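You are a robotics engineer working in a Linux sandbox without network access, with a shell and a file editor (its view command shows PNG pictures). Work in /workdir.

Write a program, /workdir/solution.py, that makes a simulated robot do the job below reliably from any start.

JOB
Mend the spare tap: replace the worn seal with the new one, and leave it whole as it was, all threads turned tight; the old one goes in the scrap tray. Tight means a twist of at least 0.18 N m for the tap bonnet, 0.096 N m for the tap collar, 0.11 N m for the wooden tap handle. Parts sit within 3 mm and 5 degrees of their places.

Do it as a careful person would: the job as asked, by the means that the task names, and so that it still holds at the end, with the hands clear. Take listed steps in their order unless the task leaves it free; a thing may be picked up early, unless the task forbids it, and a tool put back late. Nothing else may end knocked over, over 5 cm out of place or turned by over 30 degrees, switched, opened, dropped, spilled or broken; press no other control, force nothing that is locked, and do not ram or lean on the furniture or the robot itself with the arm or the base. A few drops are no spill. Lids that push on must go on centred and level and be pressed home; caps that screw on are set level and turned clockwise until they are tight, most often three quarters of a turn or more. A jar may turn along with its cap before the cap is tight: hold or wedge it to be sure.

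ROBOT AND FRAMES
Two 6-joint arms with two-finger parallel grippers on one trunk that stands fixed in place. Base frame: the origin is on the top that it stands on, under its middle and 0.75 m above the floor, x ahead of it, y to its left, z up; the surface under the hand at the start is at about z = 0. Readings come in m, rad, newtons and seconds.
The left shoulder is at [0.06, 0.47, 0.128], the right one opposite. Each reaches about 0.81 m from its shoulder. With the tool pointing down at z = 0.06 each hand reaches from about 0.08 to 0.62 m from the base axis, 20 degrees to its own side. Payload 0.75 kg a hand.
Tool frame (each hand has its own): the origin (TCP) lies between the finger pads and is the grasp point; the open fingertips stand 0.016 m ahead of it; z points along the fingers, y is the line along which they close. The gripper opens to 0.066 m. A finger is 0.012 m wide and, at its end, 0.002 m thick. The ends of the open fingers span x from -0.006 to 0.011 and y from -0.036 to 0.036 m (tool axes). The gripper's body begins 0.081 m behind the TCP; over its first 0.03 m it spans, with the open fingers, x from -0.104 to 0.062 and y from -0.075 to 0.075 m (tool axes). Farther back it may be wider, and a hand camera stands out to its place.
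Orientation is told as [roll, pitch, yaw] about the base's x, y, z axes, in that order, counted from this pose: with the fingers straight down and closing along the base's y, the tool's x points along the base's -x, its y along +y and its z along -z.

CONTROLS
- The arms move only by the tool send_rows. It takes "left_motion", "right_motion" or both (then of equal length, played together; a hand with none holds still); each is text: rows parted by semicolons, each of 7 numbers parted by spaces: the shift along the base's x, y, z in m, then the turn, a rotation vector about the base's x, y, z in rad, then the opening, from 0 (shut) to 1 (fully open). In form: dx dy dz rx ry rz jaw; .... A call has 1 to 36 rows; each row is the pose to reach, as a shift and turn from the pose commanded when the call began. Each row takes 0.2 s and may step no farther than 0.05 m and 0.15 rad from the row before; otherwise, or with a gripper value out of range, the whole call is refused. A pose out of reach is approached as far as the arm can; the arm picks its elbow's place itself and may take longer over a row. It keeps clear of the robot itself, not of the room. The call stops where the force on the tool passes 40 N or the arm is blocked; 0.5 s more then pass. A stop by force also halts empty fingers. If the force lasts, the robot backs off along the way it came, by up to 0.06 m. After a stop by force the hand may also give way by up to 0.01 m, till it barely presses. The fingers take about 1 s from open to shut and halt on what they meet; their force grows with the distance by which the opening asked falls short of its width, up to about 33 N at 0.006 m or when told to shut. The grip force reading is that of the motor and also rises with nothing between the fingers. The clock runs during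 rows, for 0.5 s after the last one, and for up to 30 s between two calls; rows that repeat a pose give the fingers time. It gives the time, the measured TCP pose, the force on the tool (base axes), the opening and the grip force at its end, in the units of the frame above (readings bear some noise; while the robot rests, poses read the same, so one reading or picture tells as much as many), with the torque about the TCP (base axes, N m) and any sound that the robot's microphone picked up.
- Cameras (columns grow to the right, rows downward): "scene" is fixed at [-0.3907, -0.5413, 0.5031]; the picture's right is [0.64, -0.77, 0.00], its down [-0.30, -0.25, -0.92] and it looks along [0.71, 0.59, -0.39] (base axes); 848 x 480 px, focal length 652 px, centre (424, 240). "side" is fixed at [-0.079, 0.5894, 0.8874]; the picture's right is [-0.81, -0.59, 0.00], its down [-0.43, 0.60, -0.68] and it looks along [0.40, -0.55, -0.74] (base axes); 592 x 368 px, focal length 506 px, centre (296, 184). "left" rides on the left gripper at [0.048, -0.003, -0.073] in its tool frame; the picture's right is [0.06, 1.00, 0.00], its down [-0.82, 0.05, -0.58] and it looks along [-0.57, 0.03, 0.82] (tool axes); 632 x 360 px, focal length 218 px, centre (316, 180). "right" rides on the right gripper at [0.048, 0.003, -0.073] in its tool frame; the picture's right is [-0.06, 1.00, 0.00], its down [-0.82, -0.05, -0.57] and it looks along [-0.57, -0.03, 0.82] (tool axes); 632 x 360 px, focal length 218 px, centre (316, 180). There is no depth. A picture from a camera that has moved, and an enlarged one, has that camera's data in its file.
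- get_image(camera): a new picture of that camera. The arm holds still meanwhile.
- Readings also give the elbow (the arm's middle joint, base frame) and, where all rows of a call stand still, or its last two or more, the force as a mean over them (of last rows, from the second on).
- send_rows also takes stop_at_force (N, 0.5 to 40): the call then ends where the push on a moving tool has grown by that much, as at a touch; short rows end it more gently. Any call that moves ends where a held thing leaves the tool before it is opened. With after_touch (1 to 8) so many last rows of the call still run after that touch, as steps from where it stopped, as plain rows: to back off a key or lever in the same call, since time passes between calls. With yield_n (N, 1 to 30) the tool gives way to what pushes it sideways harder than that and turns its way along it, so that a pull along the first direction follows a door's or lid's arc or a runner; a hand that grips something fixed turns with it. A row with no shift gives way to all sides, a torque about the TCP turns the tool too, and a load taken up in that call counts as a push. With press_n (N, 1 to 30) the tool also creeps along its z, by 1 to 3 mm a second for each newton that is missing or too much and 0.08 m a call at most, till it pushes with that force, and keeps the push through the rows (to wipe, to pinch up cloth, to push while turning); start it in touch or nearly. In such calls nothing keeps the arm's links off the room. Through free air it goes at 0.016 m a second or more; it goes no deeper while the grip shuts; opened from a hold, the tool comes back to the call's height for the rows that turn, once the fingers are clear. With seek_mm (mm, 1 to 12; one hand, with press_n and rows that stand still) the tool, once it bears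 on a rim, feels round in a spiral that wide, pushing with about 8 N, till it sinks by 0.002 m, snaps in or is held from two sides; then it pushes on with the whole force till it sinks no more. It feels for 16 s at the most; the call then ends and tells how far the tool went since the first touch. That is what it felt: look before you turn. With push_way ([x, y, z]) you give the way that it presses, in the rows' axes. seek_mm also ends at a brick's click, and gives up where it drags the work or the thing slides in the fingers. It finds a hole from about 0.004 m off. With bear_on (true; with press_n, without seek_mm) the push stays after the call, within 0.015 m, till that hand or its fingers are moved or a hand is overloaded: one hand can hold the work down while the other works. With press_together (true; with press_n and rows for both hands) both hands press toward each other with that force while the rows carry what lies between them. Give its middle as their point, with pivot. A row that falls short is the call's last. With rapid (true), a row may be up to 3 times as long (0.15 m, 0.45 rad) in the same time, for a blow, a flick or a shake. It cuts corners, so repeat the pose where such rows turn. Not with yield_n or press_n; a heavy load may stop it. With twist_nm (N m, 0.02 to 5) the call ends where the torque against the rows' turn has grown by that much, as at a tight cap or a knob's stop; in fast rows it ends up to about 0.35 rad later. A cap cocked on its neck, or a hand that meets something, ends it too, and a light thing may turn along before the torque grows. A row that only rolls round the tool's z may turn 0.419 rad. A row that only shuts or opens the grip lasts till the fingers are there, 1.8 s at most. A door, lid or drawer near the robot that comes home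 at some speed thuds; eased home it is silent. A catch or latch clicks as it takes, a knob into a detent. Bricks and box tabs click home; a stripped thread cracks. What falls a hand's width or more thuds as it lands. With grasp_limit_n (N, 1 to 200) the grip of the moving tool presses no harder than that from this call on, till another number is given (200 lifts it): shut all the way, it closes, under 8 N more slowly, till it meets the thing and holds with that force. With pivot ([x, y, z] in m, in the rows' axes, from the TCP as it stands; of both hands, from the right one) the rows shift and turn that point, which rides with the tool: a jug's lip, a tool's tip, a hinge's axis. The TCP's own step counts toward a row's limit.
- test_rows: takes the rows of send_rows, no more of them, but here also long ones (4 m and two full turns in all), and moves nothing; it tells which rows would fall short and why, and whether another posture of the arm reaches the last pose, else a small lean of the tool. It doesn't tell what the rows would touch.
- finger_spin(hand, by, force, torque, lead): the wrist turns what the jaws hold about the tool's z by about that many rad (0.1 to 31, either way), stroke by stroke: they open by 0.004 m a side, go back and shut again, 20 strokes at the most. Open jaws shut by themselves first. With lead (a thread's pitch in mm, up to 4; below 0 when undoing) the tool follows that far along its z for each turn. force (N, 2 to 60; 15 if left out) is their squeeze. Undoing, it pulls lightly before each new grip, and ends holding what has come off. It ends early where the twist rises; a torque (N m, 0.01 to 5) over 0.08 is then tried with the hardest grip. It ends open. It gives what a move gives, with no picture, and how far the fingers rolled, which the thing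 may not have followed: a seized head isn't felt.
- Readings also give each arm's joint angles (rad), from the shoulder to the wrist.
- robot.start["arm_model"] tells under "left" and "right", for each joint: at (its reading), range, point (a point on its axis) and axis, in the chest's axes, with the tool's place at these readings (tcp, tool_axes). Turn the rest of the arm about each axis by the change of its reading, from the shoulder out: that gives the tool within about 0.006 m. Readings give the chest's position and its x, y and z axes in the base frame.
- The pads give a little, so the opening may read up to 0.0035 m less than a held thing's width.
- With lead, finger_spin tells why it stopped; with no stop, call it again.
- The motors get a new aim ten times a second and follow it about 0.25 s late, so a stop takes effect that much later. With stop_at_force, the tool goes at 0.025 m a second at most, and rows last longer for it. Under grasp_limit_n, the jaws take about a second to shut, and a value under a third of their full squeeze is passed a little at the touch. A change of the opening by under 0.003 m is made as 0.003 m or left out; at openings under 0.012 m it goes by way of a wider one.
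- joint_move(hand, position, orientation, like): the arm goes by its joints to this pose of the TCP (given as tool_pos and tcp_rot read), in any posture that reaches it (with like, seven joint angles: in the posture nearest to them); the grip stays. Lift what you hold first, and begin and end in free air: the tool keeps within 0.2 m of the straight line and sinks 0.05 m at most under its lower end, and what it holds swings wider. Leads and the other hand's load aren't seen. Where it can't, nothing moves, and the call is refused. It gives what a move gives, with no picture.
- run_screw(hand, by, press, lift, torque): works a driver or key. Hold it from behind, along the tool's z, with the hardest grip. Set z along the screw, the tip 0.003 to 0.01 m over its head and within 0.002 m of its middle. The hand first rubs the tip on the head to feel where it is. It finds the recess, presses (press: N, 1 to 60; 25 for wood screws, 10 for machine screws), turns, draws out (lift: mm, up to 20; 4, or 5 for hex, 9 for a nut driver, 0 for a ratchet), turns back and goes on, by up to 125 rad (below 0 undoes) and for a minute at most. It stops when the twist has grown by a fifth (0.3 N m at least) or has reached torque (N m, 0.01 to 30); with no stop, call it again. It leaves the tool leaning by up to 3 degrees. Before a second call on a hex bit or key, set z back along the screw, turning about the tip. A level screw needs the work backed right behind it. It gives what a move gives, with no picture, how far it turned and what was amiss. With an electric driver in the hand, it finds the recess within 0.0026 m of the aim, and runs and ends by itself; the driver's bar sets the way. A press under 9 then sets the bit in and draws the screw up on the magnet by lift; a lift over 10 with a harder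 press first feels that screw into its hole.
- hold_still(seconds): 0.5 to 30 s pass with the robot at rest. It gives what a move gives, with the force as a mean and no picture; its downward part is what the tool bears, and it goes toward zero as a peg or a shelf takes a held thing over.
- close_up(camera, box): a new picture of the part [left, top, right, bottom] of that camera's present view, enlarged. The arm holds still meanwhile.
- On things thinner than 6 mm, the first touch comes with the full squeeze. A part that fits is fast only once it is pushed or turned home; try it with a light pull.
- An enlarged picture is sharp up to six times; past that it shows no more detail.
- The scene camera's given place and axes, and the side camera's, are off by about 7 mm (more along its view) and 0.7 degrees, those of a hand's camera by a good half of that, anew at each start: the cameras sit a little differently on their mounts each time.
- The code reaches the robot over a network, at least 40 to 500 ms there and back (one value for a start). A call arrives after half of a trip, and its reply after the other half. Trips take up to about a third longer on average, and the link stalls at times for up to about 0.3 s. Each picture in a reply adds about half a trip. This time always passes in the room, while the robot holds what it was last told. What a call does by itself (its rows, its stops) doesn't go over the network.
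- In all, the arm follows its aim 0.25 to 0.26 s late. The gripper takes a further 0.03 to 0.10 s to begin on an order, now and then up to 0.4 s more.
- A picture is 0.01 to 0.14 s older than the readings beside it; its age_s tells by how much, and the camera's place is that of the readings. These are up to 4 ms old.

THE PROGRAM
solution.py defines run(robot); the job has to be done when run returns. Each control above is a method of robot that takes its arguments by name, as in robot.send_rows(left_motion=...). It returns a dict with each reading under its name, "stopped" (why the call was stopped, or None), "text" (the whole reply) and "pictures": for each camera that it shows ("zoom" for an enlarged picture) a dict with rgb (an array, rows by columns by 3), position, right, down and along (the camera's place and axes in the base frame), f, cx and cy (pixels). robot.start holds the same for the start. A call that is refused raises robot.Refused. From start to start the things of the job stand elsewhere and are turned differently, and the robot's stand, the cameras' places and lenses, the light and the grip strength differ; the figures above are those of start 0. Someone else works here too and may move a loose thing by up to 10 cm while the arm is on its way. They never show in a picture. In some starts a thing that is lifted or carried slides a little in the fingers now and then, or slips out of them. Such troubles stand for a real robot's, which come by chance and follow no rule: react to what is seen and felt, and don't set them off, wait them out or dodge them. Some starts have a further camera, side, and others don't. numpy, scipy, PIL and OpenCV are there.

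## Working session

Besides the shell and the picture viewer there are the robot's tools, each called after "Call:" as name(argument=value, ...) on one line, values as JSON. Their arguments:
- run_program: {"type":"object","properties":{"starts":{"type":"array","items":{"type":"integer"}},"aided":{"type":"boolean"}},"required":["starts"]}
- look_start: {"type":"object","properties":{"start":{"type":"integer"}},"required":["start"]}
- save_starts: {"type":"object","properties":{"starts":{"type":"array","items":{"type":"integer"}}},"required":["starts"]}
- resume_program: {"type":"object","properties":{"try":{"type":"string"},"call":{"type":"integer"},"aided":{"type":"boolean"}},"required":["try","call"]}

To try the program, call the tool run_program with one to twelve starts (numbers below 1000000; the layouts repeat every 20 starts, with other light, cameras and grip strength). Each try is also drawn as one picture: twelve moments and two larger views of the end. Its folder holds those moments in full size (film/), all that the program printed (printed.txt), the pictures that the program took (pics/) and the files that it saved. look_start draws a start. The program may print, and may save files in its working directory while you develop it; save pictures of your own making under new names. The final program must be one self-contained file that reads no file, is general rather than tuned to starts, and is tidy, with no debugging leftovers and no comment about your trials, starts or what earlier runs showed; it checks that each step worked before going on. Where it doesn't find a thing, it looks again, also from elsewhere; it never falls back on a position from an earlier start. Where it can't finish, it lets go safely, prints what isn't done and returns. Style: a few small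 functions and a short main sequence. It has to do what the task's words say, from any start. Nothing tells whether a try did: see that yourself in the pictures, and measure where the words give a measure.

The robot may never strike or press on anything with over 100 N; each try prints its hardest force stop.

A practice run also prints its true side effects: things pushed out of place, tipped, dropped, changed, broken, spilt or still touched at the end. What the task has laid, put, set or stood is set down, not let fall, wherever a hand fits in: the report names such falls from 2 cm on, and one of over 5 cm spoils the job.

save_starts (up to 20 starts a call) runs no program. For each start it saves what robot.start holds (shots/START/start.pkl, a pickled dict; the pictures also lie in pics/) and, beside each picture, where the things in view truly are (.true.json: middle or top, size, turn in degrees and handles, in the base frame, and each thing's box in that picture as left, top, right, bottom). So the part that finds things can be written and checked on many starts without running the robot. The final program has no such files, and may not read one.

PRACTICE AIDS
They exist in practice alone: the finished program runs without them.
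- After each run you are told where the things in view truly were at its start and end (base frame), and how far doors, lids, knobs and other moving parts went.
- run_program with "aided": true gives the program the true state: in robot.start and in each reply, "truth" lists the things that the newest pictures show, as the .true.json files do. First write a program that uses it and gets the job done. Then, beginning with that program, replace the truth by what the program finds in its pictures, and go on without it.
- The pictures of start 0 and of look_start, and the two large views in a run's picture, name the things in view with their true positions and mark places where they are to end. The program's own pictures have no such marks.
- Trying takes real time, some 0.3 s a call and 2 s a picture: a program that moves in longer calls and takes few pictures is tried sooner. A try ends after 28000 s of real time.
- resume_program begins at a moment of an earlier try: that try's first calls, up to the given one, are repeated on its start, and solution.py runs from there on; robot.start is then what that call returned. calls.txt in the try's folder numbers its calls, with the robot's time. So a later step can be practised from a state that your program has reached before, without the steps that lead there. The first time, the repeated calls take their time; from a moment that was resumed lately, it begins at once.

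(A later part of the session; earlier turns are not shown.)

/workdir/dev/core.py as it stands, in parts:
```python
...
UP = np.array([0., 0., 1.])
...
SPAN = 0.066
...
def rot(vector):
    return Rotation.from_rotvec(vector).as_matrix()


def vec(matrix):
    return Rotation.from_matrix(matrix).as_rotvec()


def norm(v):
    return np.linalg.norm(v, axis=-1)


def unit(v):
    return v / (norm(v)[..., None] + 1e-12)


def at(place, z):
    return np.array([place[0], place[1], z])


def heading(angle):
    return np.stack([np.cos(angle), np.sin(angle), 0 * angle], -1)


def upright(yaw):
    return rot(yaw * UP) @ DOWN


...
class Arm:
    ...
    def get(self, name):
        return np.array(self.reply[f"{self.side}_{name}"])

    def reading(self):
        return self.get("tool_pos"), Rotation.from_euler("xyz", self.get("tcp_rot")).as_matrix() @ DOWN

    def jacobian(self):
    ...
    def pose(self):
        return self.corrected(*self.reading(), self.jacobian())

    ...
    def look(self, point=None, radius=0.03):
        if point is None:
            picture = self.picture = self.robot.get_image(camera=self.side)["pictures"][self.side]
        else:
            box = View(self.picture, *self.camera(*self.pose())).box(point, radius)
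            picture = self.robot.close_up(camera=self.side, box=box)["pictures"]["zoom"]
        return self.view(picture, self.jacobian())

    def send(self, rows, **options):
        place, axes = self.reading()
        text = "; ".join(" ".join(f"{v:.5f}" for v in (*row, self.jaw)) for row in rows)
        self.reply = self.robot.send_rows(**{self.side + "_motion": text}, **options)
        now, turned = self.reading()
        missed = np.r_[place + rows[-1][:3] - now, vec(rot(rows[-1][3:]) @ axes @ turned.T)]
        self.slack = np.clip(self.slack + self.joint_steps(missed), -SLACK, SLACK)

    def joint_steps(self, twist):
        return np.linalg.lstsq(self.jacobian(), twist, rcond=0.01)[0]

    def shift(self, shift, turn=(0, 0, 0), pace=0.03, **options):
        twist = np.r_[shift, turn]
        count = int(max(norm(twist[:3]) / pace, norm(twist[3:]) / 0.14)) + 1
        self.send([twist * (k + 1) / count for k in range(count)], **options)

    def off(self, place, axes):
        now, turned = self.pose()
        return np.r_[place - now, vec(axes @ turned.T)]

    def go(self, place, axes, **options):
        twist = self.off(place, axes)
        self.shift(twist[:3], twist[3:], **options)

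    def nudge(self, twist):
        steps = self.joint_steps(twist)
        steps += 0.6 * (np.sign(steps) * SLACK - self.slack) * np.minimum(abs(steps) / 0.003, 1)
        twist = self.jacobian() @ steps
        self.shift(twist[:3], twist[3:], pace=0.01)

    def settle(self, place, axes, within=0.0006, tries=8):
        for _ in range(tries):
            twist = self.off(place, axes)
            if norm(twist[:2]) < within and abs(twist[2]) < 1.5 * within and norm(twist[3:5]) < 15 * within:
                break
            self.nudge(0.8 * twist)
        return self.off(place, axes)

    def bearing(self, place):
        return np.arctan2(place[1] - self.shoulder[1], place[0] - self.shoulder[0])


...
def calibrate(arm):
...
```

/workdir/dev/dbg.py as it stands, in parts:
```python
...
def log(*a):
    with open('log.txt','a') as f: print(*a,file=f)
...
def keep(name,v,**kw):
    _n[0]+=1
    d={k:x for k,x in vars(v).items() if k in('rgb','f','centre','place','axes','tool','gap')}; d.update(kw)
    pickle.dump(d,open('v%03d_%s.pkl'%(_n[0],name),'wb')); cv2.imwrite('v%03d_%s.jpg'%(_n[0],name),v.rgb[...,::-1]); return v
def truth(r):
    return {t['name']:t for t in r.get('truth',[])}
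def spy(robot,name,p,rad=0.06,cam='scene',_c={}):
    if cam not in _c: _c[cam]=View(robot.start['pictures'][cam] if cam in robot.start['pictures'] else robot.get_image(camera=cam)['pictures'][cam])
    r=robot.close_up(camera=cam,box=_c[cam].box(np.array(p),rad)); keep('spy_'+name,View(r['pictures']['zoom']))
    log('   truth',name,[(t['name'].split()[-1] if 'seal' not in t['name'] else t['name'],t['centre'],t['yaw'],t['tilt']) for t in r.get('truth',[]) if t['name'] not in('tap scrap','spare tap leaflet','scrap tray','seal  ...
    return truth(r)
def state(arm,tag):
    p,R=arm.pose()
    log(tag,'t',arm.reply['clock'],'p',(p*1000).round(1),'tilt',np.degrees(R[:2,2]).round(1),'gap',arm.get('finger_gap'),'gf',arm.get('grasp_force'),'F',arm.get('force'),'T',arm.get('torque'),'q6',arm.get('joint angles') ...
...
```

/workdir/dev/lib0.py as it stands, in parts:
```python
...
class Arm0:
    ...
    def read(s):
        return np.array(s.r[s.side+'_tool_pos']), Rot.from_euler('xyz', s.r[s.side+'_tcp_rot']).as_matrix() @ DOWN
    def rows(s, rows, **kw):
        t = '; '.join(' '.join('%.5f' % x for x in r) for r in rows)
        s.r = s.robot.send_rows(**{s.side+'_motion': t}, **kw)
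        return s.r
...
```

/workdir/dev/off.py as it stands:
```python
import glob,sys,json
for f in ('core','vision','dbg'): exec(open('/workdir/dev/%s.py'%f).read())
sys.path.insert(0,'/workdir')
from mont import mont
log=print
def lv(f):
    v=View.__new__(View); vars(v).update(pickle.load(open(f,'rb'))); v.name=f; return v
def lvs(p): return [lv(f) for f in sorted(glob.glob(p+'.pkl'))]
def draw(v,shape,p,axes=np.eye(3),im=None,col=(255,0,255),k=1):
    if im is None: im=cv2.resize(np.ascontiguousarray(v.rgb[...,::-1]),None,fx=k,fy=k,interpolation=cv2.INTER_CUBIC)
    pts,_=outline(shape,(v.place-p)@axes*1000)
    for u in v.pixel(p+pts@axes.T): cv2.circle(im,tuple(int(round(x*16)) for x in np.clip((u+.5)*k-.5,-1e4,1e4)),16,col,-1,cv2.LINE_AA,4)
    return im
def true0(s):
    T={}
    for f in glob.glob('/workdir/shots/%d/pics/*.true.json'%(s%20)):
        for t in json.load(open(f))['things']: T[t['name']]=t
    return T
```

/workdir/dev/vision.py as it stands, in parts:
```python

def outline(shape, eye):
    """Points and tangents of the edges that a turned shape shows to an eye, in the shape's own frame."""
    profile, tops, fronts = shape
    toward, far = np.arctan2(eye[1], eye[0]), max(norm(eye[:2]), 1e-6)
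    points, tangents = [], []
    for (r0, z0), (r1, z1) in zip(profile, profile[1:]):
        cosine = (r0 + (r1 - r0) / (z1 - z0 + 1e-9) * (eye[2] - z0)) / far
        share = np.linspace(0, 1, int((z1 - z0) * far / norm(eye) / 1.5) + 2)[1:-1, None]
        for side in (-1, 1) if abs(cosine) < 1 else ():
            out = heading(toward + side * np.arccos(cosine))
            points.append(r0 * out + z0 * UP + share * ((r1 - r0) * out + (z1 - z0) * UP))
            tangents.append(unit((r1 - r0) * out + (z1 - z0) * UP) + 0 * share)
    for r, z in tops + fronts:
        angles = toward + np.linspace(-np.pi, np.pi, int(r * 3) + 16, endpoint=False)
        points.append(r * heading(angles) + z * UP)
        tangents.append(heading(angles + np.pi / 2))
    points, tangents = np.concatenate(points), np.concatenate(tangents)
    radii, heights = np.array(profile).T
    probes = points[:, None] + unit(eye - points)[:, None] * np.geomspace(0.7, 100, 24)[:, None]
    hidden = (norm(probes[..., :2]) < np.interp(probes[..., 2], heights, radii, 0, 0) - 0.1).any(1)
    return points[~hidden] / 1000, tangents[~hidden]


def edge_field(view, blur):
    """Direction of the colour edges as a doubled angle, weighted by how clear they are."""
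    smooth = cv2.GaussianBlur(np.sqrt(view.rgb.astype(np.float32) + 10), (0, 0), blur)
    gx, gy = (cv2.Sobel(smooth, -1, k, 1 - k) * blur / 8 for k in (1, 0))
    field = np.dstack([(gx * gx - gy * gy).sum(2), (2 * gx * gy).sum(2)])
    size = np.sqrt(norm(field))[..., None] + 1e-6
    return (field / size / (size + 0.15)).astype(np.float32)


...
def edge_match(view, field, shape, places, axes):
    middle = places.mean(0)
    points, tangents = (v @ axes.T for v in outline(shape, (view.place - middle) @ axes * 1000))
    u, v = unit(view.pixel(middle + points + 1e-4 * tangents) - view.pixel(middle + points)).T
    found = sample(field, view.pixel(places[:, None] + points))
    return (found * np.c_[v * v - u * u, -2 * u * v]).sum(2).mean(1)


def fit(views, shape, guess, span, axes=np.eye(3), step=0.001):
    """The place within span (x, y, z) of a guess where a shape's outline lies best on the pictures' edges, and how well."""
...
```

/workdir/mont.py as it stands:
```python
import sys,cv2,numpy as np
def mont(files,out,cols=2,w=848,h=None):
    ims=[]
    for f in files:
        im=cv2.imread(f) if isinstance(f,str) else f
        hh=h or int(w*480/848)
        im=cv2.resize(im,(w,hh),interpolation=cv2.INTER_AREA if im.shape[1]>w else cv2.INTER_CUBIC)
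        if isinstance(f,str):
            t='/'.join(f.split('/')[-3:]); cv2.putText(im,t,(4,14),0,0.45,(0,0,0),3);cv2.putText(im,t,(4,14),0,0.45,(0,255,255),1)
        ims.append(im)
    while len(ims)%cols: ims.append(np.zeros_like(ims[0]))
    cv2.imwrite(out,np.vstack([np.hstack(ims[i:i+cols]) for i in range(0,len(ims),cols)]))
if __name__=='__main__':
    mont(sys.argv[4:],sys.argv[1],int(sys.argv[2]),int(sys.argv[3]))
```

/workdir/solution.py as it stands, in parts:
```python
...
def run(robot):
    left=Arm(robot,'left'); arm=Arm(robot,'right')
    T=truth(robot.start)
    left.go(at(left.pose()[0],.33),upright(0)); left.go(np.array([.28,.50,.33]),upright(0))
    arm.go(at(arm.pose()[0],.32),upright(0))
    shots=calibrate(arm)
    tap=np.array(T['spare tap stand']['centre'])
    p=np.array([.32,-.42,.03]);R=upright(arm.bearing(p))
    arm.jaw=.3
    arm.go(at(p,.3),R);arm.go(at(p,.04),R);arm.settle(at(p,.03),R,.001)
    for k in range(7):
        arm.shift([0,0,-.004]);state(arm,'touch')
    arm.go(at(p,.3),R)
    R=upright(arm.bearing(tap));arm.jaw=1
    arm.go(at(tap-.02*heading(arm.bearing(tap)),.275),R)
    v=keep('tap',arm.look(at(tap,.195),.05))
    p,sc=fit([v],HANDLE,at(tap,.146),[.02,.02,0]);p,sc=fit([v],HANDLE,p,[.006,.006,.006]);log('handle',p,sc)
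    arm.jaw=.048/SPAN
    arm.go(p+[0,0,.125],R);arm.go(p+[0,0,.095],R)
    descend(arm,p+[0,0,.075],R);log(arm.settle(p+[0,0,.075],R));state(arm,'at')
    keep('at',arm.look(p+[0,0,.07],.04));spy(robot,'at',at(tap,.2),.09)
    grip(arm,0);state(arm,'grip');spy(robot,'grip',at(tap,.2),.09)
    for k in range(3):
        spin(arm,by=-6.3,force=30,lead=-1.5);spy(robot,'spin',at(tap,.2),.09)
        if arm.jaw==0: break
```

View /tmp/a.png

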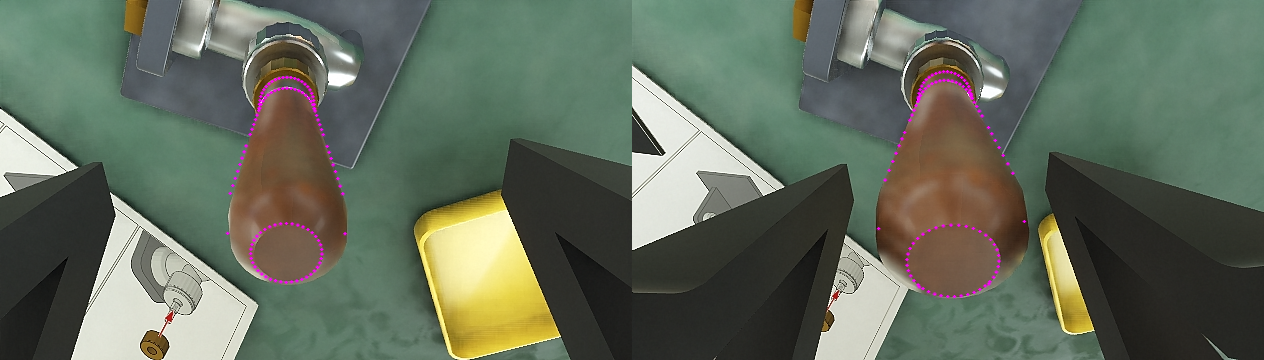

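```bash
cd /workdir; python3 - <<'E'
import re
s=open('dev/vision.py').read()
a=s.index('def outline');b=s.index('def edge_field')
s=s[:a]+'''def outline(shape, eye):
    """Points (m) and tangents of the edges that a turned shape shows to an eye (mm), in the shape's own frame."""
    profile, rims = np.array(shape[0], float), shape[1]
    toward, far = np.arctan2(eye[1], eye[0]), max(norm(eye[:2]), 1e-6)
    (r, z), (dr, dz) = profile[:-1].T, np.diff(profile, axis=0).T
    grazing = np.arccos(np.clip((r + dr / (dz + 1e-9) * (eye[2] - z)) / far, -1, 1))
    grazing = np.r_[np.pi * (eye[2] < z[0]), grazing, np.pi * (eye[2] > profile[-1, 1])]
    points, tangents = [], []
    for k, side in itertools.product(range(len(r)), (-1, 1)):
        if 0 < grazing[k + 1] < np.pi:
            out = heading(toward + side * grazing[k + 1])
            share = np.arange(0.5, dz[k], norm(eye) / far)[:, None] / dz[k]
            points.append(r[k] * out + z[k] * UP + share * (dr[k] * out + dz[k] * UP))
            tangents.append(unit(dr[k] * out + dz[k] * UP) + 0 * share)
    arcs = [(*corner, *sorted(grazing[k:k + 2])) for k, corner in enumerate(profile)]
    for radius, height, first, last in arcs + [(*rim, 0, np.pi) for rim in rims]:
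        angles = np.arange(first + 0.5 / radius, last, 1 / radius)
        angles = toward + np.r_[angles, -angles]
        points.append(radius * heading(angles) + height * UP)
        tangents.append(heading(angles + np.pi / 2))
    points, tangents = np.concatenate(points), np.concatenate(tangents)
    probes = points[:, None] + unit(eye - points)[:, None] * np.geomspace(0.7, 100, 24)[:, None]
    hidden = (norm(probes[..., :2]) < np.interp(probes[..., 2], profile[:, 1], profile[:, 0], 0, 0) - 0.1).any(1)
    return points[~hidden] / 1000, tangents[~hidden]


'''+s[b:]
open('dev/vision.py','w').write(s)
E
cat > /tmp/t.py <<'E'
exec(open('dev/off.py').read())
from scipy.optimize import minimize
V=lvs('runs/005_start*/v*tap')+lvs('runs/006_start*/v00[12]*')
def mk(x): return ([(9.5,0),(x[0],x[1]),(x[2],40),(x[3],60),(15,x[4]),(x[5],x[6]),(x[7],93)],[(x[7],93),(9.5,0),(x[0],x[1])])
x=np.array([9.5,11,12,13.7,78,13.5,86,8.])
P=[]
for v in V:
    s=int(v.name.split('start')[1].split('/')[0]);P.append(fit([v],mk(x),at(true0(s)['spare tap stand']['centre'],.146),[.02,.02,0])[0])
FL=[edge_field(v,1.2) for v in V]
for it in range(5):
    R=[fit([v],mk(x),p,[.003,.003,.003]) for v,p in zip(V,P)];P=[r[0] for r in R]
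    print(x,np.mean([r[1] for r in R]))
    for k,st in enumerate([.1,.3,.15,.15,.7,.15,.4,.1]):
        c=[x+np.eye(8)[k]*st*d for d in range(-4,5)]
        x=c[np.argmax([np.mean([edge_match(v,f,mk(y),p[None],np.eye(3))[0] for v,f,p in zip(V,FL,P)]) for y in c])]
for v,r in zip(V,R): print(v.name,r[0]*1000,round(r[1],2))
mont([draw(V[i],mk(x),P[i]) for i in (0,2,5,14)],'/tmp/a.png',2,632,360)
E
time python3 /tmp/t.py
```

```text
[ 9.5 11.  12.  13.7 78.  13.5 86.   8. ] 0.6217254460052573
[ 9.5  11.   11.7  13.55 78.7  13.5  86.    8.  ] 0.6322209386853631
[ 9.5  11.3  11.55 13.4  78.7  14.1  86.4   7.9 ] 0.6568954650836148
[ 9.5  11.6  11.55 13.55 78.7  14.1  86.4   7.8 ] 0.6558583437668347
[ 9.4  11.6  11.55 13.55 78.7  14.1  86.4   7.8 ] 0.6553485917530772
runs/005_start0/v002_tap.pkl [215.3333 -86.4444 145.1111] 0.71
runs/005_start0/v004_tap.pkl [215.1111 -87.     145.4444] 0.7
runs/005_start0/v006_tap.pkl [218.     -79.5556 138.5556] 0.63
runs/005_start14/v002_tap.pkl [334.5556 -18.     146.    ] 0.7
runs/005_start14/v004_tap.pkl [333.1111 -20.     146.    ] 0.67
runs/005_start14/v006_tap.pkl [336.     -15.4444 144.2222] 0.59
runs/005_start4/v002_tap.pkl [164.3333 -59.8889 140.5556] 0.51
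runs/005_start4/v004_tap.pkl [163.4444 -60.1111 141.8889] 0.68
runs/005_start4/v006_tap.pkl [164.7778 -56.6667 139.6667] 0.64
runs/005_start9/v002_tap.pkl [218.8889 -53.2222 145.5556] 0.76
runs/005_start9/v004_tap.pkl [218.5556 -53.1111 145.1111] 0.73
runs/005_start9/v006_tap.pkl [224.1111 -41.7778 134.7778] 0.6
runs/006_start0/v001_tap.pkl [215.3333 -86.4444 143.7778] 0.66
runs/006_start0/v002_at.pkl [215.1111 -86.5556 143.5556] 0.7
runs/006_start14/v001_tap.pkl [330.8889 -23.4444 143.1111] 0.58
runs/006_start14/v002_at.pkl [332.1111 -20.7778 147.    ] 0.61
real	0m15.993s
user	0m16.036s
sys	0m0.353s
```

View /tmp/a.png

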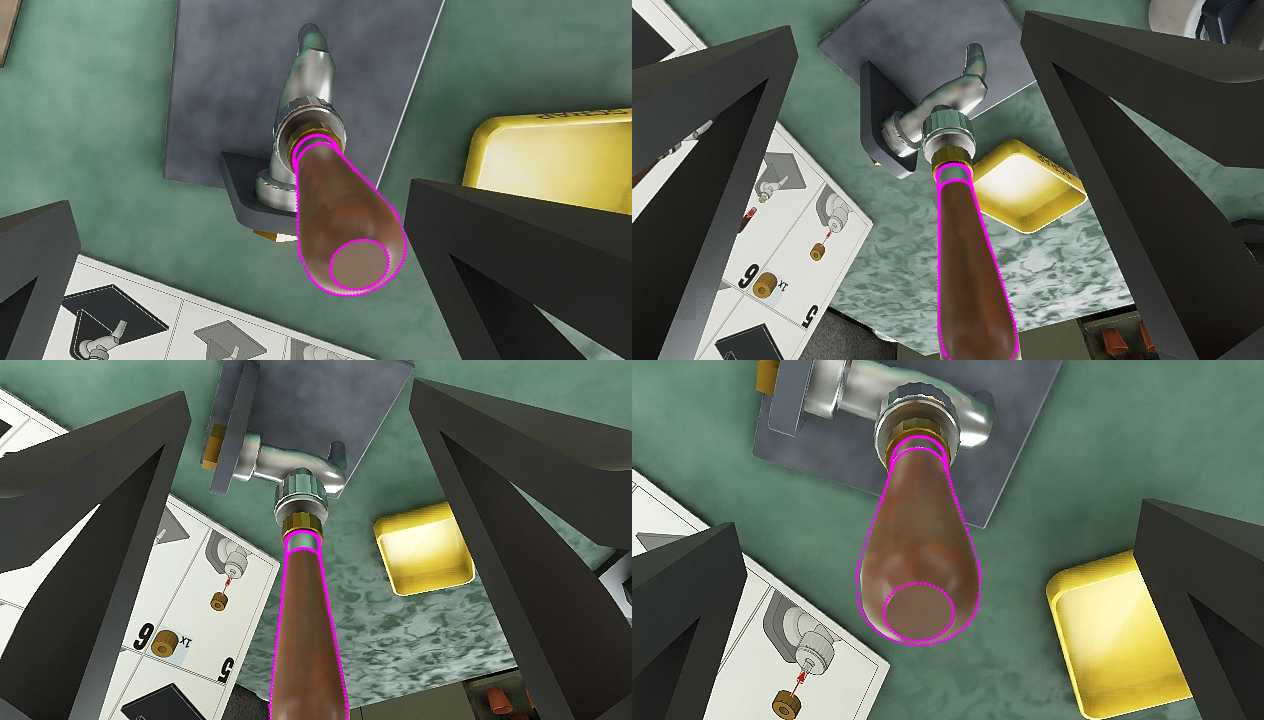

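```bash
cd /workdir
cat > dev/exp.py <<'E'
HANDLE=([(9.5,0),(9.5,11.5),(11.6,40),(15,78.7),(14,86.4),(7.8,93)],[(7.8,93),(9.5,0),(9.5,11.5)])
def grip(arm,gap,**kw):
    arm.jaw=gap/SPAN; arm.send([np.zeros(6)],**kw)
def descend(arm,p,R,step=.006):
    for _ in range(40):
        e=arm.off(p,R)
        if e[2]>-.0008: return e
        e[2]=max(e[2],-step)/.8; arm.nudge(.8*e); log('   desc',(arm.off(p,R)*1000).round(1))
def roll(arm,q,rise=0,step=.41,**kw):
    a=q-arm.get('joint angles')[6]; n=int(abs(a)/step)+1
    t=np.r_[rise*UP,a*arm.reading()[1][:,2]]
    arm.send([t*(k+1)/n for k in range(n)],**kw)
def now_axes(arm):
    R=arm.pose()[1]; return upright(np.arctan2(-R[0,1],R[1,1]))
def undo(arm,robot,p,width,pitch,n=10,tap=None):
    for k in range(n):
        grip(arm,width+.008)
        roll(arm,2.5);state(arm,'back')
        arm.settle(p,now_axes(arm),tries=4);state(arm,'  set')
        grip(arm,0);state(arm,'  grip')
        roll(arm,-2.5,rise=pitch*.8);state(arm,'  turned');p=p+pitch*.8*UP
        z0=arm.pose()[0][2]
        arm.shift([0,0,.008],pace=.002,stop_at_force=8);state(arm,'  pull')
        spy(robot,'undo',at(tap,.15),.05)
        if arm.pose()[0][2]>z0+.003 and not arm.reply['stopped']: return p
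        arm.jaw=(width+.008)/SPAN
E
cat dev/core.py dev/vision.py dev/dbg.py dev/exp.py > solution.py; cat >> solution.py <<'E'
def run(robot):
    left=Arm(robot,'left'); arm=Arm(robot,'right')
    T=truth(robot.start)
    left.go(at(left.pose()[0],.33),upright(0)); left.go(np.array([.28,.50,.33]),upright(0))
    arm.go(at(arm.pose()[0],.32),upright(0))
    shots=calibrate(arm)
    tap=np.array(T['spare tap stand']['centre'])
    R=upright(arm.bearing(tap));out=heading(arm.bearing(tap))
    arm.go(at(tap-.06*out,.28),R);arm.go(at(tap-.06*out,.235),R)
    v=keep('tap',arm.look(at(tap,.195),.06))
    p,sc=fit([v],HANDLE,at(tap,.146),[.02,.02,0]);p,sc=fit([v],HANDLE,p,[.006,.006,.006]);log('handle',p,sc)
    arm.jaw=.048/SPAN
    arm.go(p+[0,0,.06]-.03*out,R);arm.go(p+[0,0,.042],R)
    log(arm.settle(p+[0,0,.04],R));state(arm,'at')
    v=keep('at',arm.look(p+[0,0,.03],.04));log(fit([v],HANDLE,p,[.003,.003,.003]));spy(robot,'at',at(tap,.2),.09)
    undo(arm,robot,p+[0,0,.04],.03,.001,tap=tap)
    arm.shift([0,0,.01],stop_at_force=8);state(arm,'up');spy(robot,'up',at(tap,.16),.05)
E
```

```text
(no output)
```

Call:
run_program(starts=[0,14], aided=true)

```text
start 0: the program ran to its end; ended at 115 s after 99 calls; force stops 0; side effects: tap handle is still touched; picture: runs/007_start0/film.png
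truly, at the start (base frame, m): spare tap stand middle [0.217, -0.089, 0.076], turned -87.0 degrees; new seal middle [0.195, -0.315, 0.027], turned -108.0 degrees; tap bonnet middle [0.217, -0.089, 0.117], turned -87.0 degrees; tap collar middle [0.217, -0.089, 0.14], turned -87.0 degrees; wooden tap handle middle [0.217, -0.089, 0.193], turned -87.0 degrees; tap scrap top [0.232, 0.118, 0.004], turned -73.0 degrees; spare tap leaflet middle [0.49, -0.146, 0.133], turned -100.0 degrees; seal board middle [0.195, -0.315, 0.017], turned -108.0 degrees
truly, at the end (base frame, m): spare tap stand middle [0.215, -0.088, 0.076], turned -87.0 degrees; new seal middle [0.195, -0.315, 0.027], turned -108.0 degrees; tap bonnet middle [0.215, -0.088, 0.117], turned -87.0 degrees; tap collar middle [0.215, -0.088, 0.14], turned -87.0 degrees; wooden tap handle middle [0.216, -0.089, 0.212], turned 179.0 degrees; tap scrap top [0.232, 0.118, 0.004], turned -73.0 degrees; scrap tray middle [0.232, 0.118, 0.013], turned -73.0 degrees; spare tap leaflet middle [0.49, -0.146, 0.133], turned -100.0 degrees; seal board middle [0.195, -0.315, 0.017], turned -108.0 degrees

start 14: the program ran to its end; ended at 122 s after 98 calls; force stops 0; side effects: tap handle is still touched; picture: runs/007_start14/film.png
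truly, at the start (base frame, m): spare tap stand middle [0.325, -0.018, 0.076], turned -145.0 degrees; new seal middle [0.298, -0.221, 0.027], turned -76.0 degrees; tap bonnet middle [0.325, -0.018, 0.117], turned -145.0 degrees; tap collar middle [0.325, -0.018, 0.14], turned -145.0 degrees; wooden tap handle middle [0.325, -0.018, 0.193], turned -145.0 degrees; tap scrap top [0.306, 0.22, 0.004], turned -106.0 degrees; scrap tray middle [0.306, 0.22, 0.013], turned -106.0 degrees; seal board middle [0.298, -0.221, 0.017], turned -76.0 degrees; spare tap leaflet middle [0.593, -0.049, 0.133], turned -82.0 degrees
truly, at the end (base frame, m): spare tap stand middle [0.323, -0.018, 0.076], turned -144.0 degrees; new seal middle [0.298, -0.221, 0.027], turned -76.0 degrees; tap bonnet middle [0.323, -0.018, 0.117], turned -144.0 degrees; tap collar middle [0.323, -0.018, 0.14], turned -144.0 degrees; wooden tap handle middle [0.324, -0.02, 0.227], turned 128.0 degrees; tap scrap top [0.306, 0.22, 0.004], turned -106.0 degrees; spare tap leaflet middle [0.593, -0.049, 0.133], turned -82.0 degrees; seal board middle [0.298, -0.221, 0.017], turned -76.0 degrees; scrap tray middle [0.306, 0.22, 0.013], turned -106.0 degrees
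```

```bash
cd /workdir; cat runs/007*/log.txt | sed -E "s/\('stand.*\('handle'/handle/; s/gf [0-9.]+//; s/stopped in row/stop/" | cut -c1-200; python3 mont.py /tmp/a.png 4 420 runs/007_start0/v*.jpg
```

```text
calib 72 3240 0.39994774341078576 [0.0, 0.00021, 0.00633, 0.01563, -0.00875, -0.05287, -0.00509, -0.00072, 0.00162, -0.00012, -0.00312, -0.00079, 0.00051] 
 sd [0.1    0.7967 0.5897 0.1111 0.417  4.9322 0.1389 0.2417 0.3214 0.3122 2.8443 4.0295 0.6282]
handle [ 0.2151 -0.0859  0.1446] 0.7838669774365606
[ 0.0002 -0.      0.0002  0.0057 -0.0023 -0.0005]
at t 38.2 p [214.9 -85.8 184.4] tilt [-0.1 -0.3] gap 0.0479  F [ 0.  -1.2  0.1] T [-0.12  0.01 -0.01] q6 0.059 
(array([ 0.2151, -0.0863,  0.1438]), np.float64(0.4609614601231793))
   truth at [handle, [0.217, -0.089, 0.193], -87.0, 0)]
back t 41.3 p [212.2 -84.4 184.2] tilt [ 0.1 -1.6] gap 0.038  F [-1.8 -3.8 -2.3] T [ 0.07 -0.06 -0.02] q6 2.501 
  set t 44.4 p [215.1 -85.6 183.4] tilt [0.  0.1] gap 0.038  F [ 1.2  3.5 -0.2] T [ 0.03 -0.08  0.04] q6 2.482 
  grip t 45.4 p [214.8 -86.3 183.6] tilt [-0.2  0.1] gap 0.0205  F [2.2 4.9 0.6] T [-0.06  0.    0.02] q6 2.478 
  turned t 48.5 p [215.2 -86.6 184.9] tilt [ 0.6 -2.5] gap 0.0209  F [1.1 2.8 0. ] T [-0.13  0.05 -0.01] q6 -2.473 
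  pull t 50.2 p [215.2 -86.6 184.8] tilt [ 0.8 -2. ] gap 0.0205  F [0.8 1.3 6.1] T [-0.15  0.05 -0.05] q6 -2.478 stop 5 (right hand): the force on the tool changed by as much as was asked; the command
   truth undo [handle, [0.216, -0.089, 0.193], -160.0, 0)]
back t 54.4 p [215.1 -85.8 179.7] tilt [-0.8 -2.3] gap 0.0376  F [2.3 5.2 1.1] T [-0.04  0.05 -0.03] q6 2.477 
  set t 57.7 p [215.5 -87.  185.2] tilt [-0.2 -0.2] gap 0.0376  F [2.3 4.  0.4] T [-0.06  0.04 -0.02] q6 2.477 
  grip t 58.8 p [214.  -86.7 186.2] tilt [-0.2 -0.1] gap 0.0209  F [1.5 1.9 0. ] T [ 0.03 -0.03 -0.01] q6 2.478 
  turned t 62.1 p [214.8 -86.8 187.4] tilt [ 1.1 -2.5] gap 0.0213  F [1.5 1.2 1.2] T [-0.04  0.12 -0.04] q6 -2.471 
  pull t 63.4 p [214.8 -86.9 187.5] tilt [ 1.2 -2.1] gap 0.0213  F [1.2 0.8 5.8] T [-0.04  0.12 -0.02] q6 -2.475 stop 4 (right hand): the force on the tool changed by as much as was asked; the command
   truth undo [handle, [0.216, -0.089, 0.194], 124.0, 0)]
back t 67.6 p [213.1 -85.2 185.3] tilt [-0.3 -2.3] gap 0.038  F [1.6 4.2 1.3] T [-0.09 -0.03  0.  ] q6 2.475 
  set t 70.6 p [215.4 -86.3 185.9] tilt [-0.1 -0.1] gap 0.038  F [-0.4 -1.2 -2. ] T [ 0.1  -0.02  0.03] q6 2.463 
  grip t 71.8 p [214.  -86.5 186. ] tilt [-0.2 -0.2] gap 0.0205  F [0.5 2.4 0.3] T [-0.06  0.09  0.  ] q6 2.464 
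  turned t 75.0 p [214.9 -85.9 187.2] tilt [ 0.9 -3.1] gap 0.0209  F [-0.2 -0.8  0.4] T [0.39 0.24 0.  ] q6 -2.466 
  pull t 76.3 p [214.8 -86.1 187.1] tilt [ 0.9 -3.2] gap 0.0209  F [-0.6 -3.8 -0.1] T [ 0.69  0.13 -0.01] q6 -2.473 stop 4 (right hand): the force on the tool changed by as much as was asked; the comm
   truth undo [handle, [0.216, -0.089, 0.195], 46.0, 0)]
back t 80.5 p [214.5 -84.1 184.9] tilt [-0.5 -3.8] gap 0.038  F [0.  2.7 0.2] T [ 0.05 -0.05 -0.01] q6 2.487 
  set t 83.5 p [215.  -86.2 186.3] tilt [-0.2 -0.1] gap 0.038  F [ 1.4  3.4 -0.1] T [-0.08 -0.02 -0.01] q6 2.475 
  grip t 84.6 p [213.7 -86.1 187.2] tilt [-0.4  0. ] gap 0.0205  F [ 0.1  3.8 -0.1] T [-0.09  0.07 -0.04] q6 2.473 
  turned t 87.8 p [214.6 -86.4 188.1] tilt [ 0.7 -2.1] gap 0.0209  F [ 0.2  4.7 -0.3] T [-0.09  0.11 -0.06] q6 -2.471 
  pull t 89.6 p [214.5 -86.4 188.2] tilt [ 0.9 -2.1] gap 0.0209  F [0.  2.8 5. ] T [-0.1   0.14 -0.03] q6 -2.473 stop 5 (right hand): the force on the tool changed by as much as was asked; the command
   truth undo [handle, [0.216, -0.089, 0.196], -27.0, 0)]
back t 93.9 p [215.  -86.  183.7] tilt [-0.9 -2.5] gap 0.038  F [2.2 5.5 1.3] T [-0.08  0.02 -0.01] q6 2.478 
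  set t 97.0 p [215.4 -86.5 187.4] tilt [ 0.  -0.1] gap 0.038  F [ 0.4  1.  -1.6] T [-0.06  0.04  0.  ] q6 2.477 
  grip t 98.1 p [213.5 -86.5 188.3] tilt [-0.  -0.3] gap 0.0209  F [-1.7 -1.9 -2.2] T [0.04 0.   0.04] q6 2.477 
  turned t 101.3 p [214.  -85.6 189.8] tilt [ 1.3 -3.2] gap 0.0213  F [-0.6 -1.6 -3.2] T [ 0.25  0.1  -0.04] q6 -2.475 
  pull t 102.7 p [214.  -85.9 189.6] tilt [ 1.1 -3.2] gap 0.0213  F [-0.9 -3.2 -0.1] T [0.7  0.16 0.01] q6 -2.48 stop 4 (right hand): the force on the tool changed by as much as was asked; the command
   truth undo [handle, [0.215, -0.088, 0.197], -105.0, 0)]
back t 106.9 p [214.6 -83.4 185.4] tilt [-0.5 -4. ] gap 0.0384  F [1.4 2.6 0.8] T [ 0.02 -0.01 -0.01] q6 2.484 
  set t 108.4 p [215.5 -85.4 188.3] tilt [-0.  -0.2] gap 0.0384  F [1.7 4.8 1.7] T [-0.12  0.    0.04] q6 2.47 
  grip t 109.6 p [212.9 -85.7 188.2] tilt [-0.3 -0.1] gap 0.0205  F [1.7 4.2 1. ] T [-0.15  0.15  0.04] q6 2.468 
  turned t 112.7 p [216.9 -85.6 190.2] tilt [ 1.1 -2.2] gap 0.0205  F [2.8 5.6 2.7] T [-0.04  0.05 -0.02] q6 -2.473 
  pull t 114.3 p [215.3 -87.9 193.9] tilt [ 0.8 -2.8] gap 0.0205  F [-0.4 -0.5 -2.3] T [ 0.07 -0.03 -0.03] q6 -2.477 
   truth undo [handle, [0.216, -0.09, 0.202], 178.0, 3)]
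up t 115.3 p [215.2 -87.  203.4] tilt [ 0.9 -2.8] gap 0.0205  F [-0.6 -0.7 -2.1] T [ 0.09  0.   -0.02] q6 -2.478 
   truth up [handle, [0.216, -0.089, 0.212], 179.0, 3)]
calib 76 3060 0.4416330540416734 [-0.0, -0.00479, -0.002, -0.00726, -0.04019, 0.02457, 0.0014, -0.00205, 0.00107, 0.00308, -0.0059, 0.00472, 0.00121] 
 sd [0.1    0.8333 0.604  0.143  0.4154 4.8135 0.1674 0.2883 0.4152 0.3475 2.7766 3.9162 0.7664]
handle [ 0.3342 -0.0177  0.1461] 0.7843862683733627
[ 0.0001 -0.0005 -0.0005 -0.0004  0.0005  0.0037]
at t 42.7 p [334.2 -17.2 186.6] tilt [0. 0.] gap 0.048  F [-2.5 -4.5 -1.5] T [0.05 0.   0.  ] q6 -0.035 
(array([ 0.3341, -0.0174,  0.1443]), np.float64(0.4631893229041773))
   truth at [handle, [0.325, -0.018, 0.193], -145.0, 0)]
back t 46.0 p [334.4 -15.4 185.8] tilt [-0.4 -2.2] gap 0.038  F [-2.8 -4.4 -1.3] T [ 0.05 -0.04 -0.02] q6 2.492 
  set t 49.2 p [335.6 -17.6 187.3] tilt [0.2 0.3] gap 0.038  F [5.4 7.7 2.2] T [-0.1   0.01 -0.01] q6 2.489 
  grip t 50.4 p [333.8 -16.8 187.5] tilt [-0.1  0.4] gap 0.0209  F [2.8 6.  0.2] T [-0.1  0.1  0. ] q6 2.477 
  turned t 53.6 p [335.4 -18.  188.5] tilt [ 0.9 -2.3] gap 0.021  F [4.1 9.2 2.3] T [-0.08  0.05 -0.06] q6 -2.484 
  pull t 55.0 p [334.  -17.9 188.5] tilt [ 0.9 -2.3] gap 0.021  F [2.6 5.4 7.1] T [-0.13  0.12  0.03] q6 -2.489 stop 4 (right hand): the force on the tool changed by as much as was asked; the commande
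   truth undo [handle, [0.323, -0.018, 0.193], 142.0, 0)]
back t 59.7 p [335.8 -17.9 179.8] tilt [-1.5 -2.6] gap 0.0379  F [5.2 7.9 2. ] T [-0.04  0.06  0.01] q6 2.491 
  set t 63.1 p [333.2 -17.9 187.2] tilt [-0.   0.1] gap 0.0379  F [-0.2 -0.3 -0.2] T [-0.07  0.03 -0.02] q6 2.494 
  grip t 64.3 p [332.4 -17.6 188.1] tilt [-0.1 -0. ] gap 0.0208  F [-2.6 -3.6 -0.3] T [ 0.03  0.08 -0.04] q6 2.494 
  turned t 67.5 p [332.9 -18.3 188.9] tilt [ 0.7 -2.9] gap 0.0209  F [1.6 3.6 4.4] T [-0.11  0.09 -0.01] q6 -2.482 
  pull t 68.8 p [332.9 -18.3 188.9] tilt [ 0.7 -2.9] gap 0.0209  F [2.9 3.7 6.1] T [ 0.02  0.13 -0.01] q6 -2.485 stop 4 (right hand): the force on the tool changed by as much as was asked; the command
   truth undo [handle, [0.323, -0.018, 0.194], 70.0, 0)]
back t 73.6 p [332.5 -16.4 178.2] tilt [-2.2 -3.4] gap 0.0379  F [ 1.1  2.  -1.2] T [ 0.02 -0.02 -0.02] q6 2.485 
  set t 76.7 p [334.1 -17.4 186.8] tilt [0.1 0.2] gap 0.0379  F [3.7 4.7 0.6] T [-0.02  0.05  0.  ] q6 2.482 
  grip t 77.9 p [332.1 -16.7 186.8] tilt [0.1 0. ] gap 0.0204  F [3.3 5.3 0.5] T [-0.04  0.1  -0.02] q6 2.485 
  turned t 81.1 p [334.5 -18.  187.1] tilt [ 0.9 -2.7] gap 0.0205  F [2.3 4.2 0.4] T [ 0.18  0.01 -0.01] q6 -2.491 
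  pull t 82.6 p [334.4 -18.  187. ] tilt [ 1.  -2.3] gap 0.0205  F [2.3 5.7 7.4] T [-0.01  0.18  0.  ] q6 -2.494 stop 4 (right hand): the force on the tool changed by as much as was asked; the command
   truth undo [handle, [0.323, -0.018, 0.195], -11.0, 0)]
back t 87.3 p [333.6 -16.9 178.7] tilt [-1.5 -2.8] gap 0.0385  F [3.4 6.4 1.5] T [-0.04  0.03 -0.03] q6 2.485 
  set t 90.5 p [334.2 -18.3 188.9] tilt [-0.1 -0. ] gap 0.0385  F [-1.2 -1.4 -2.7] T [ 0.11 -0.02  0.02] q6 2.484 
  grip t 91.6 p [332.2 -16.9 190.3] tilt [-0.   0.1] gap 0.0209  F [2.3 3.4 0.1] T [-0.1   0.18  0.  ] q6 2.478 
  turned t 94.8 p [333.5 -18.2 191. ] tilt [ 1.  -2.8] gap 0.021  F [3.  5.5 4.2] T [-0.03  0.13 -0.02] q6 -2.485 
  pull t 96.1 p [333.6 -18.3 191. ] tilt [ 1.3 -2.4] gap 0.021  F [2.5 4.9 7. ] T [-0.02  0.12  0.01] q6 -2.491 stop 3 (right hand): the force on the tool changed by as much as was asked; the commande
   truth undo [handle, [0.323, -0.018, 0.196], -82.0, 0)]
back t 100.9 p [334.4 -16.  182.1] tilt [-1.2 -2.8] gap 0.038  F [5.5 8.9 2.9] T [-0.1   0.05 -0.01] q6 2.487 
  set t 102.5 p [334.2 -17.6 189.8] tilt [ 0.1 -0. ] gap 0.038  F [5.3 9.3 1.9] T [-0.08  0.04  0.01] q6 2.492 
  grip t 103.7 p [332.3 -17.7 189.7] tilt [-0.  -0.2] gap 0.0206  F [1.9 4.  0.1] T [-0.03  0.14 -0.04] q6 2.492 
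  turned t 106.8 p [333.4 -18.  190.9] tilt [ 1.3 -2.7] gap 0.0208  F [ 1.1  4.4 -2.6] T [ 0.13 -0.11  0.  ] q6 -2.494 
  pull t 108.0 p [333.3 -18.3 190.9] tilt [ 1.5 -2.3] gap 0.0208  F [2.5 5.  7.8] T [-0.09  0.05 -0.05] q6 -2.499 stop 3 (right hand): the force on the tool changed by as much as was asked; the comman
   truth undo [handle, [0.323, -0.018, 0.197], -154.0, 0)]
back t 112.9 p [333.1 -18.6 182.7] tilt [-0.7 -2.7] gap 0.0378  F [ 3.3  3.5 -0.1] T [ 0.03 -0.05  0.04] q6 2.494 
  set t 114.5 p [334.7 -17.9 189.7] tilt [-0.4 -0.3] gap 0.0378  F [3.7 5.5 0.9] T [-0.01 -0.05 -0.03] q6 2.496 
  grip t 115.7 p [332.3 -17.1 190.5] tilt [-0.3 -0.2] gap 0.0206  F [3.6 8.  2.4] T [-0.09  0.15  0.  ] q6 2.496 
  turned t 119.0 p [337.3 -19.3 192.1] tilt [ 1.2 -2.4] gap 0.0205  F [4.8 7.7 2.9] T [-0.07 -0.02  0.01] q6 -2.496 
  pull t 120.6 p [334.7 -20.6 209.3] tilt [ 1.5 -1.8] gap 0.0205  F [-3.5 -5.4 -2.7] T [ 0.09 -0.05 -0.03] q6 -2.503 
   truth undo [handle, [0.324, -0.02, 0.216], 128.0, 3)]
up t 121.7 p [335.  -20.  220.6] tilt [ 1.6 -1.5] gap 0.0205  F [-1.3 -2.3 -1.1] T [ 0.06 -0.05  0.  ] q6 -2.506 
   truth up [handle, [0.324, -0.02, 0.227], 128.0, 3)]
```

```bash
cd /workdir
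cat dev/core.py dev/vision.py dev/dbg.py dev/exp.py > solution.py; cat >> solution.py <<'E'
def run(robot):
    arm=Arm(robot,'right')
    aim=[upright(0),arm.reading()[0]]
    send0=arm.send
    def send(rows,**kw):
        send0(rows,**kw); aim[0]=rot(rows[-1][3:])@aim[0]; aim[1]=aim[1]+rows[-1][:3]
        if arm.reply['stopped']: aim[1],aim[0]=arm.reading()
    arm.send=send
    def rep(t):
        p,R=arm.reading()
        log(t,arm.reply['clock'],(p*1000).round(1),np.degrees(R[:2,2]).round(1),'lag',(arm.joint_steps(np.r_[aim[1]-p,vec(aim[0]@R.T)])*1000).round(0),arm.get('joint angles'),arm.get('torque'),(arm.reply['stopped'] or '')[-50:])
    def roll2(q,ax):
        a=q-arm.get('joint angles')[6]; n=int(abs(a)/.41)+1
        arm.send([np.r_[0,0,0,a*ax]*(k+1)/n for k in range(n)])
    rep('start')
    p=np.array([.36,-.22,.18]);R=upright(arm.bearing(p))
    arm.go(at(p,.27),R);arm.go(p,R);rep('go');arm.settle(p,R);rep('settled')
    for q in (1.25,2.5,0,-1.25,-2.5,2.5,0):
        roll2(q,aim[0][:,2]);rep('roll aim')
    for k,w in ((3,.008),(4,.008)):
        for s in [1]*5+[-1]*7:
            t=arm.jacobian()[:,k]*w*s;arm.send([t]);rep('j%d %d'%(k,s))
    arm.settle(p,R);rep('settled')
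    arm.shift([0,0,.01],pace=.001,stop_at_force=.5);rep('stop')
    arm.send([np.zeros(6)]);rep('zero')
    for q in (2.5,-2.5,0):
        roll2(q,aim[0][:,2]);rep('roll aim')
E
```

```text
(no output)
```

Call:
run_program(starts=[1])

```text
start 1: the program ran to its end; ended at 75 s after 54 calls; force stops 0; side effects: none; picture: runs/008_start1/film.png
truly, at the start (base frame, m): spare tap stand middle [0.236, -0.078, 0.076], turned -50.0 degrees; new seal middle [0.248, -0.35, 0.027], turned -119.0 degrees; tap bonnet middle [0.236, -0.078, 0.117], turned -50.0 degrees; tap collar middle [0.236, -0.078, 0.14], turned -50.0 degrees; wooden tap handle middle [0.236, -0.078, 0.193], turned -50.0 degrees; tap scrap top [0.31, 0.179, 0.004], turned -93.0 degrees; scrap tray middle [0.31, 0.179, 0.013], turned -93.0 degrees; spare tap leaflet middle [0.596, -0.097, 0.133], turned -99.0 degrees; seal board middle [0.248, -0.35, 0.017], turned -119.0 degrees
truly, at the end (base frame, m): spare tap stand middle [0.236, -0.078, 0.076], turned -50.0 degrees; new seal middle [0.248, -0.35, 0.027], turned -119.0 degrees; tap bonnet middle [0.236, -0.078, 0.117], turned -50.0 degrees; tap collar middle [0.236, -0.078, 0.14], turned -50.0 degrees; wooden tap handle middle [0.236, -0.078, 0.193], turned -50.0 degrees; tap scrap top [0.31, 0.179, 0.004], turned -93.0 degrees; seal board middle [0.248, -0.35, 0.017], turned -119.0 degrees; spare tap leaflet middle [0.596, -0.097, 0.133], turned -99.0 degrees; scrap tray middle [0.31, 0.179, 0.013], turned -93.0 degrees
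```

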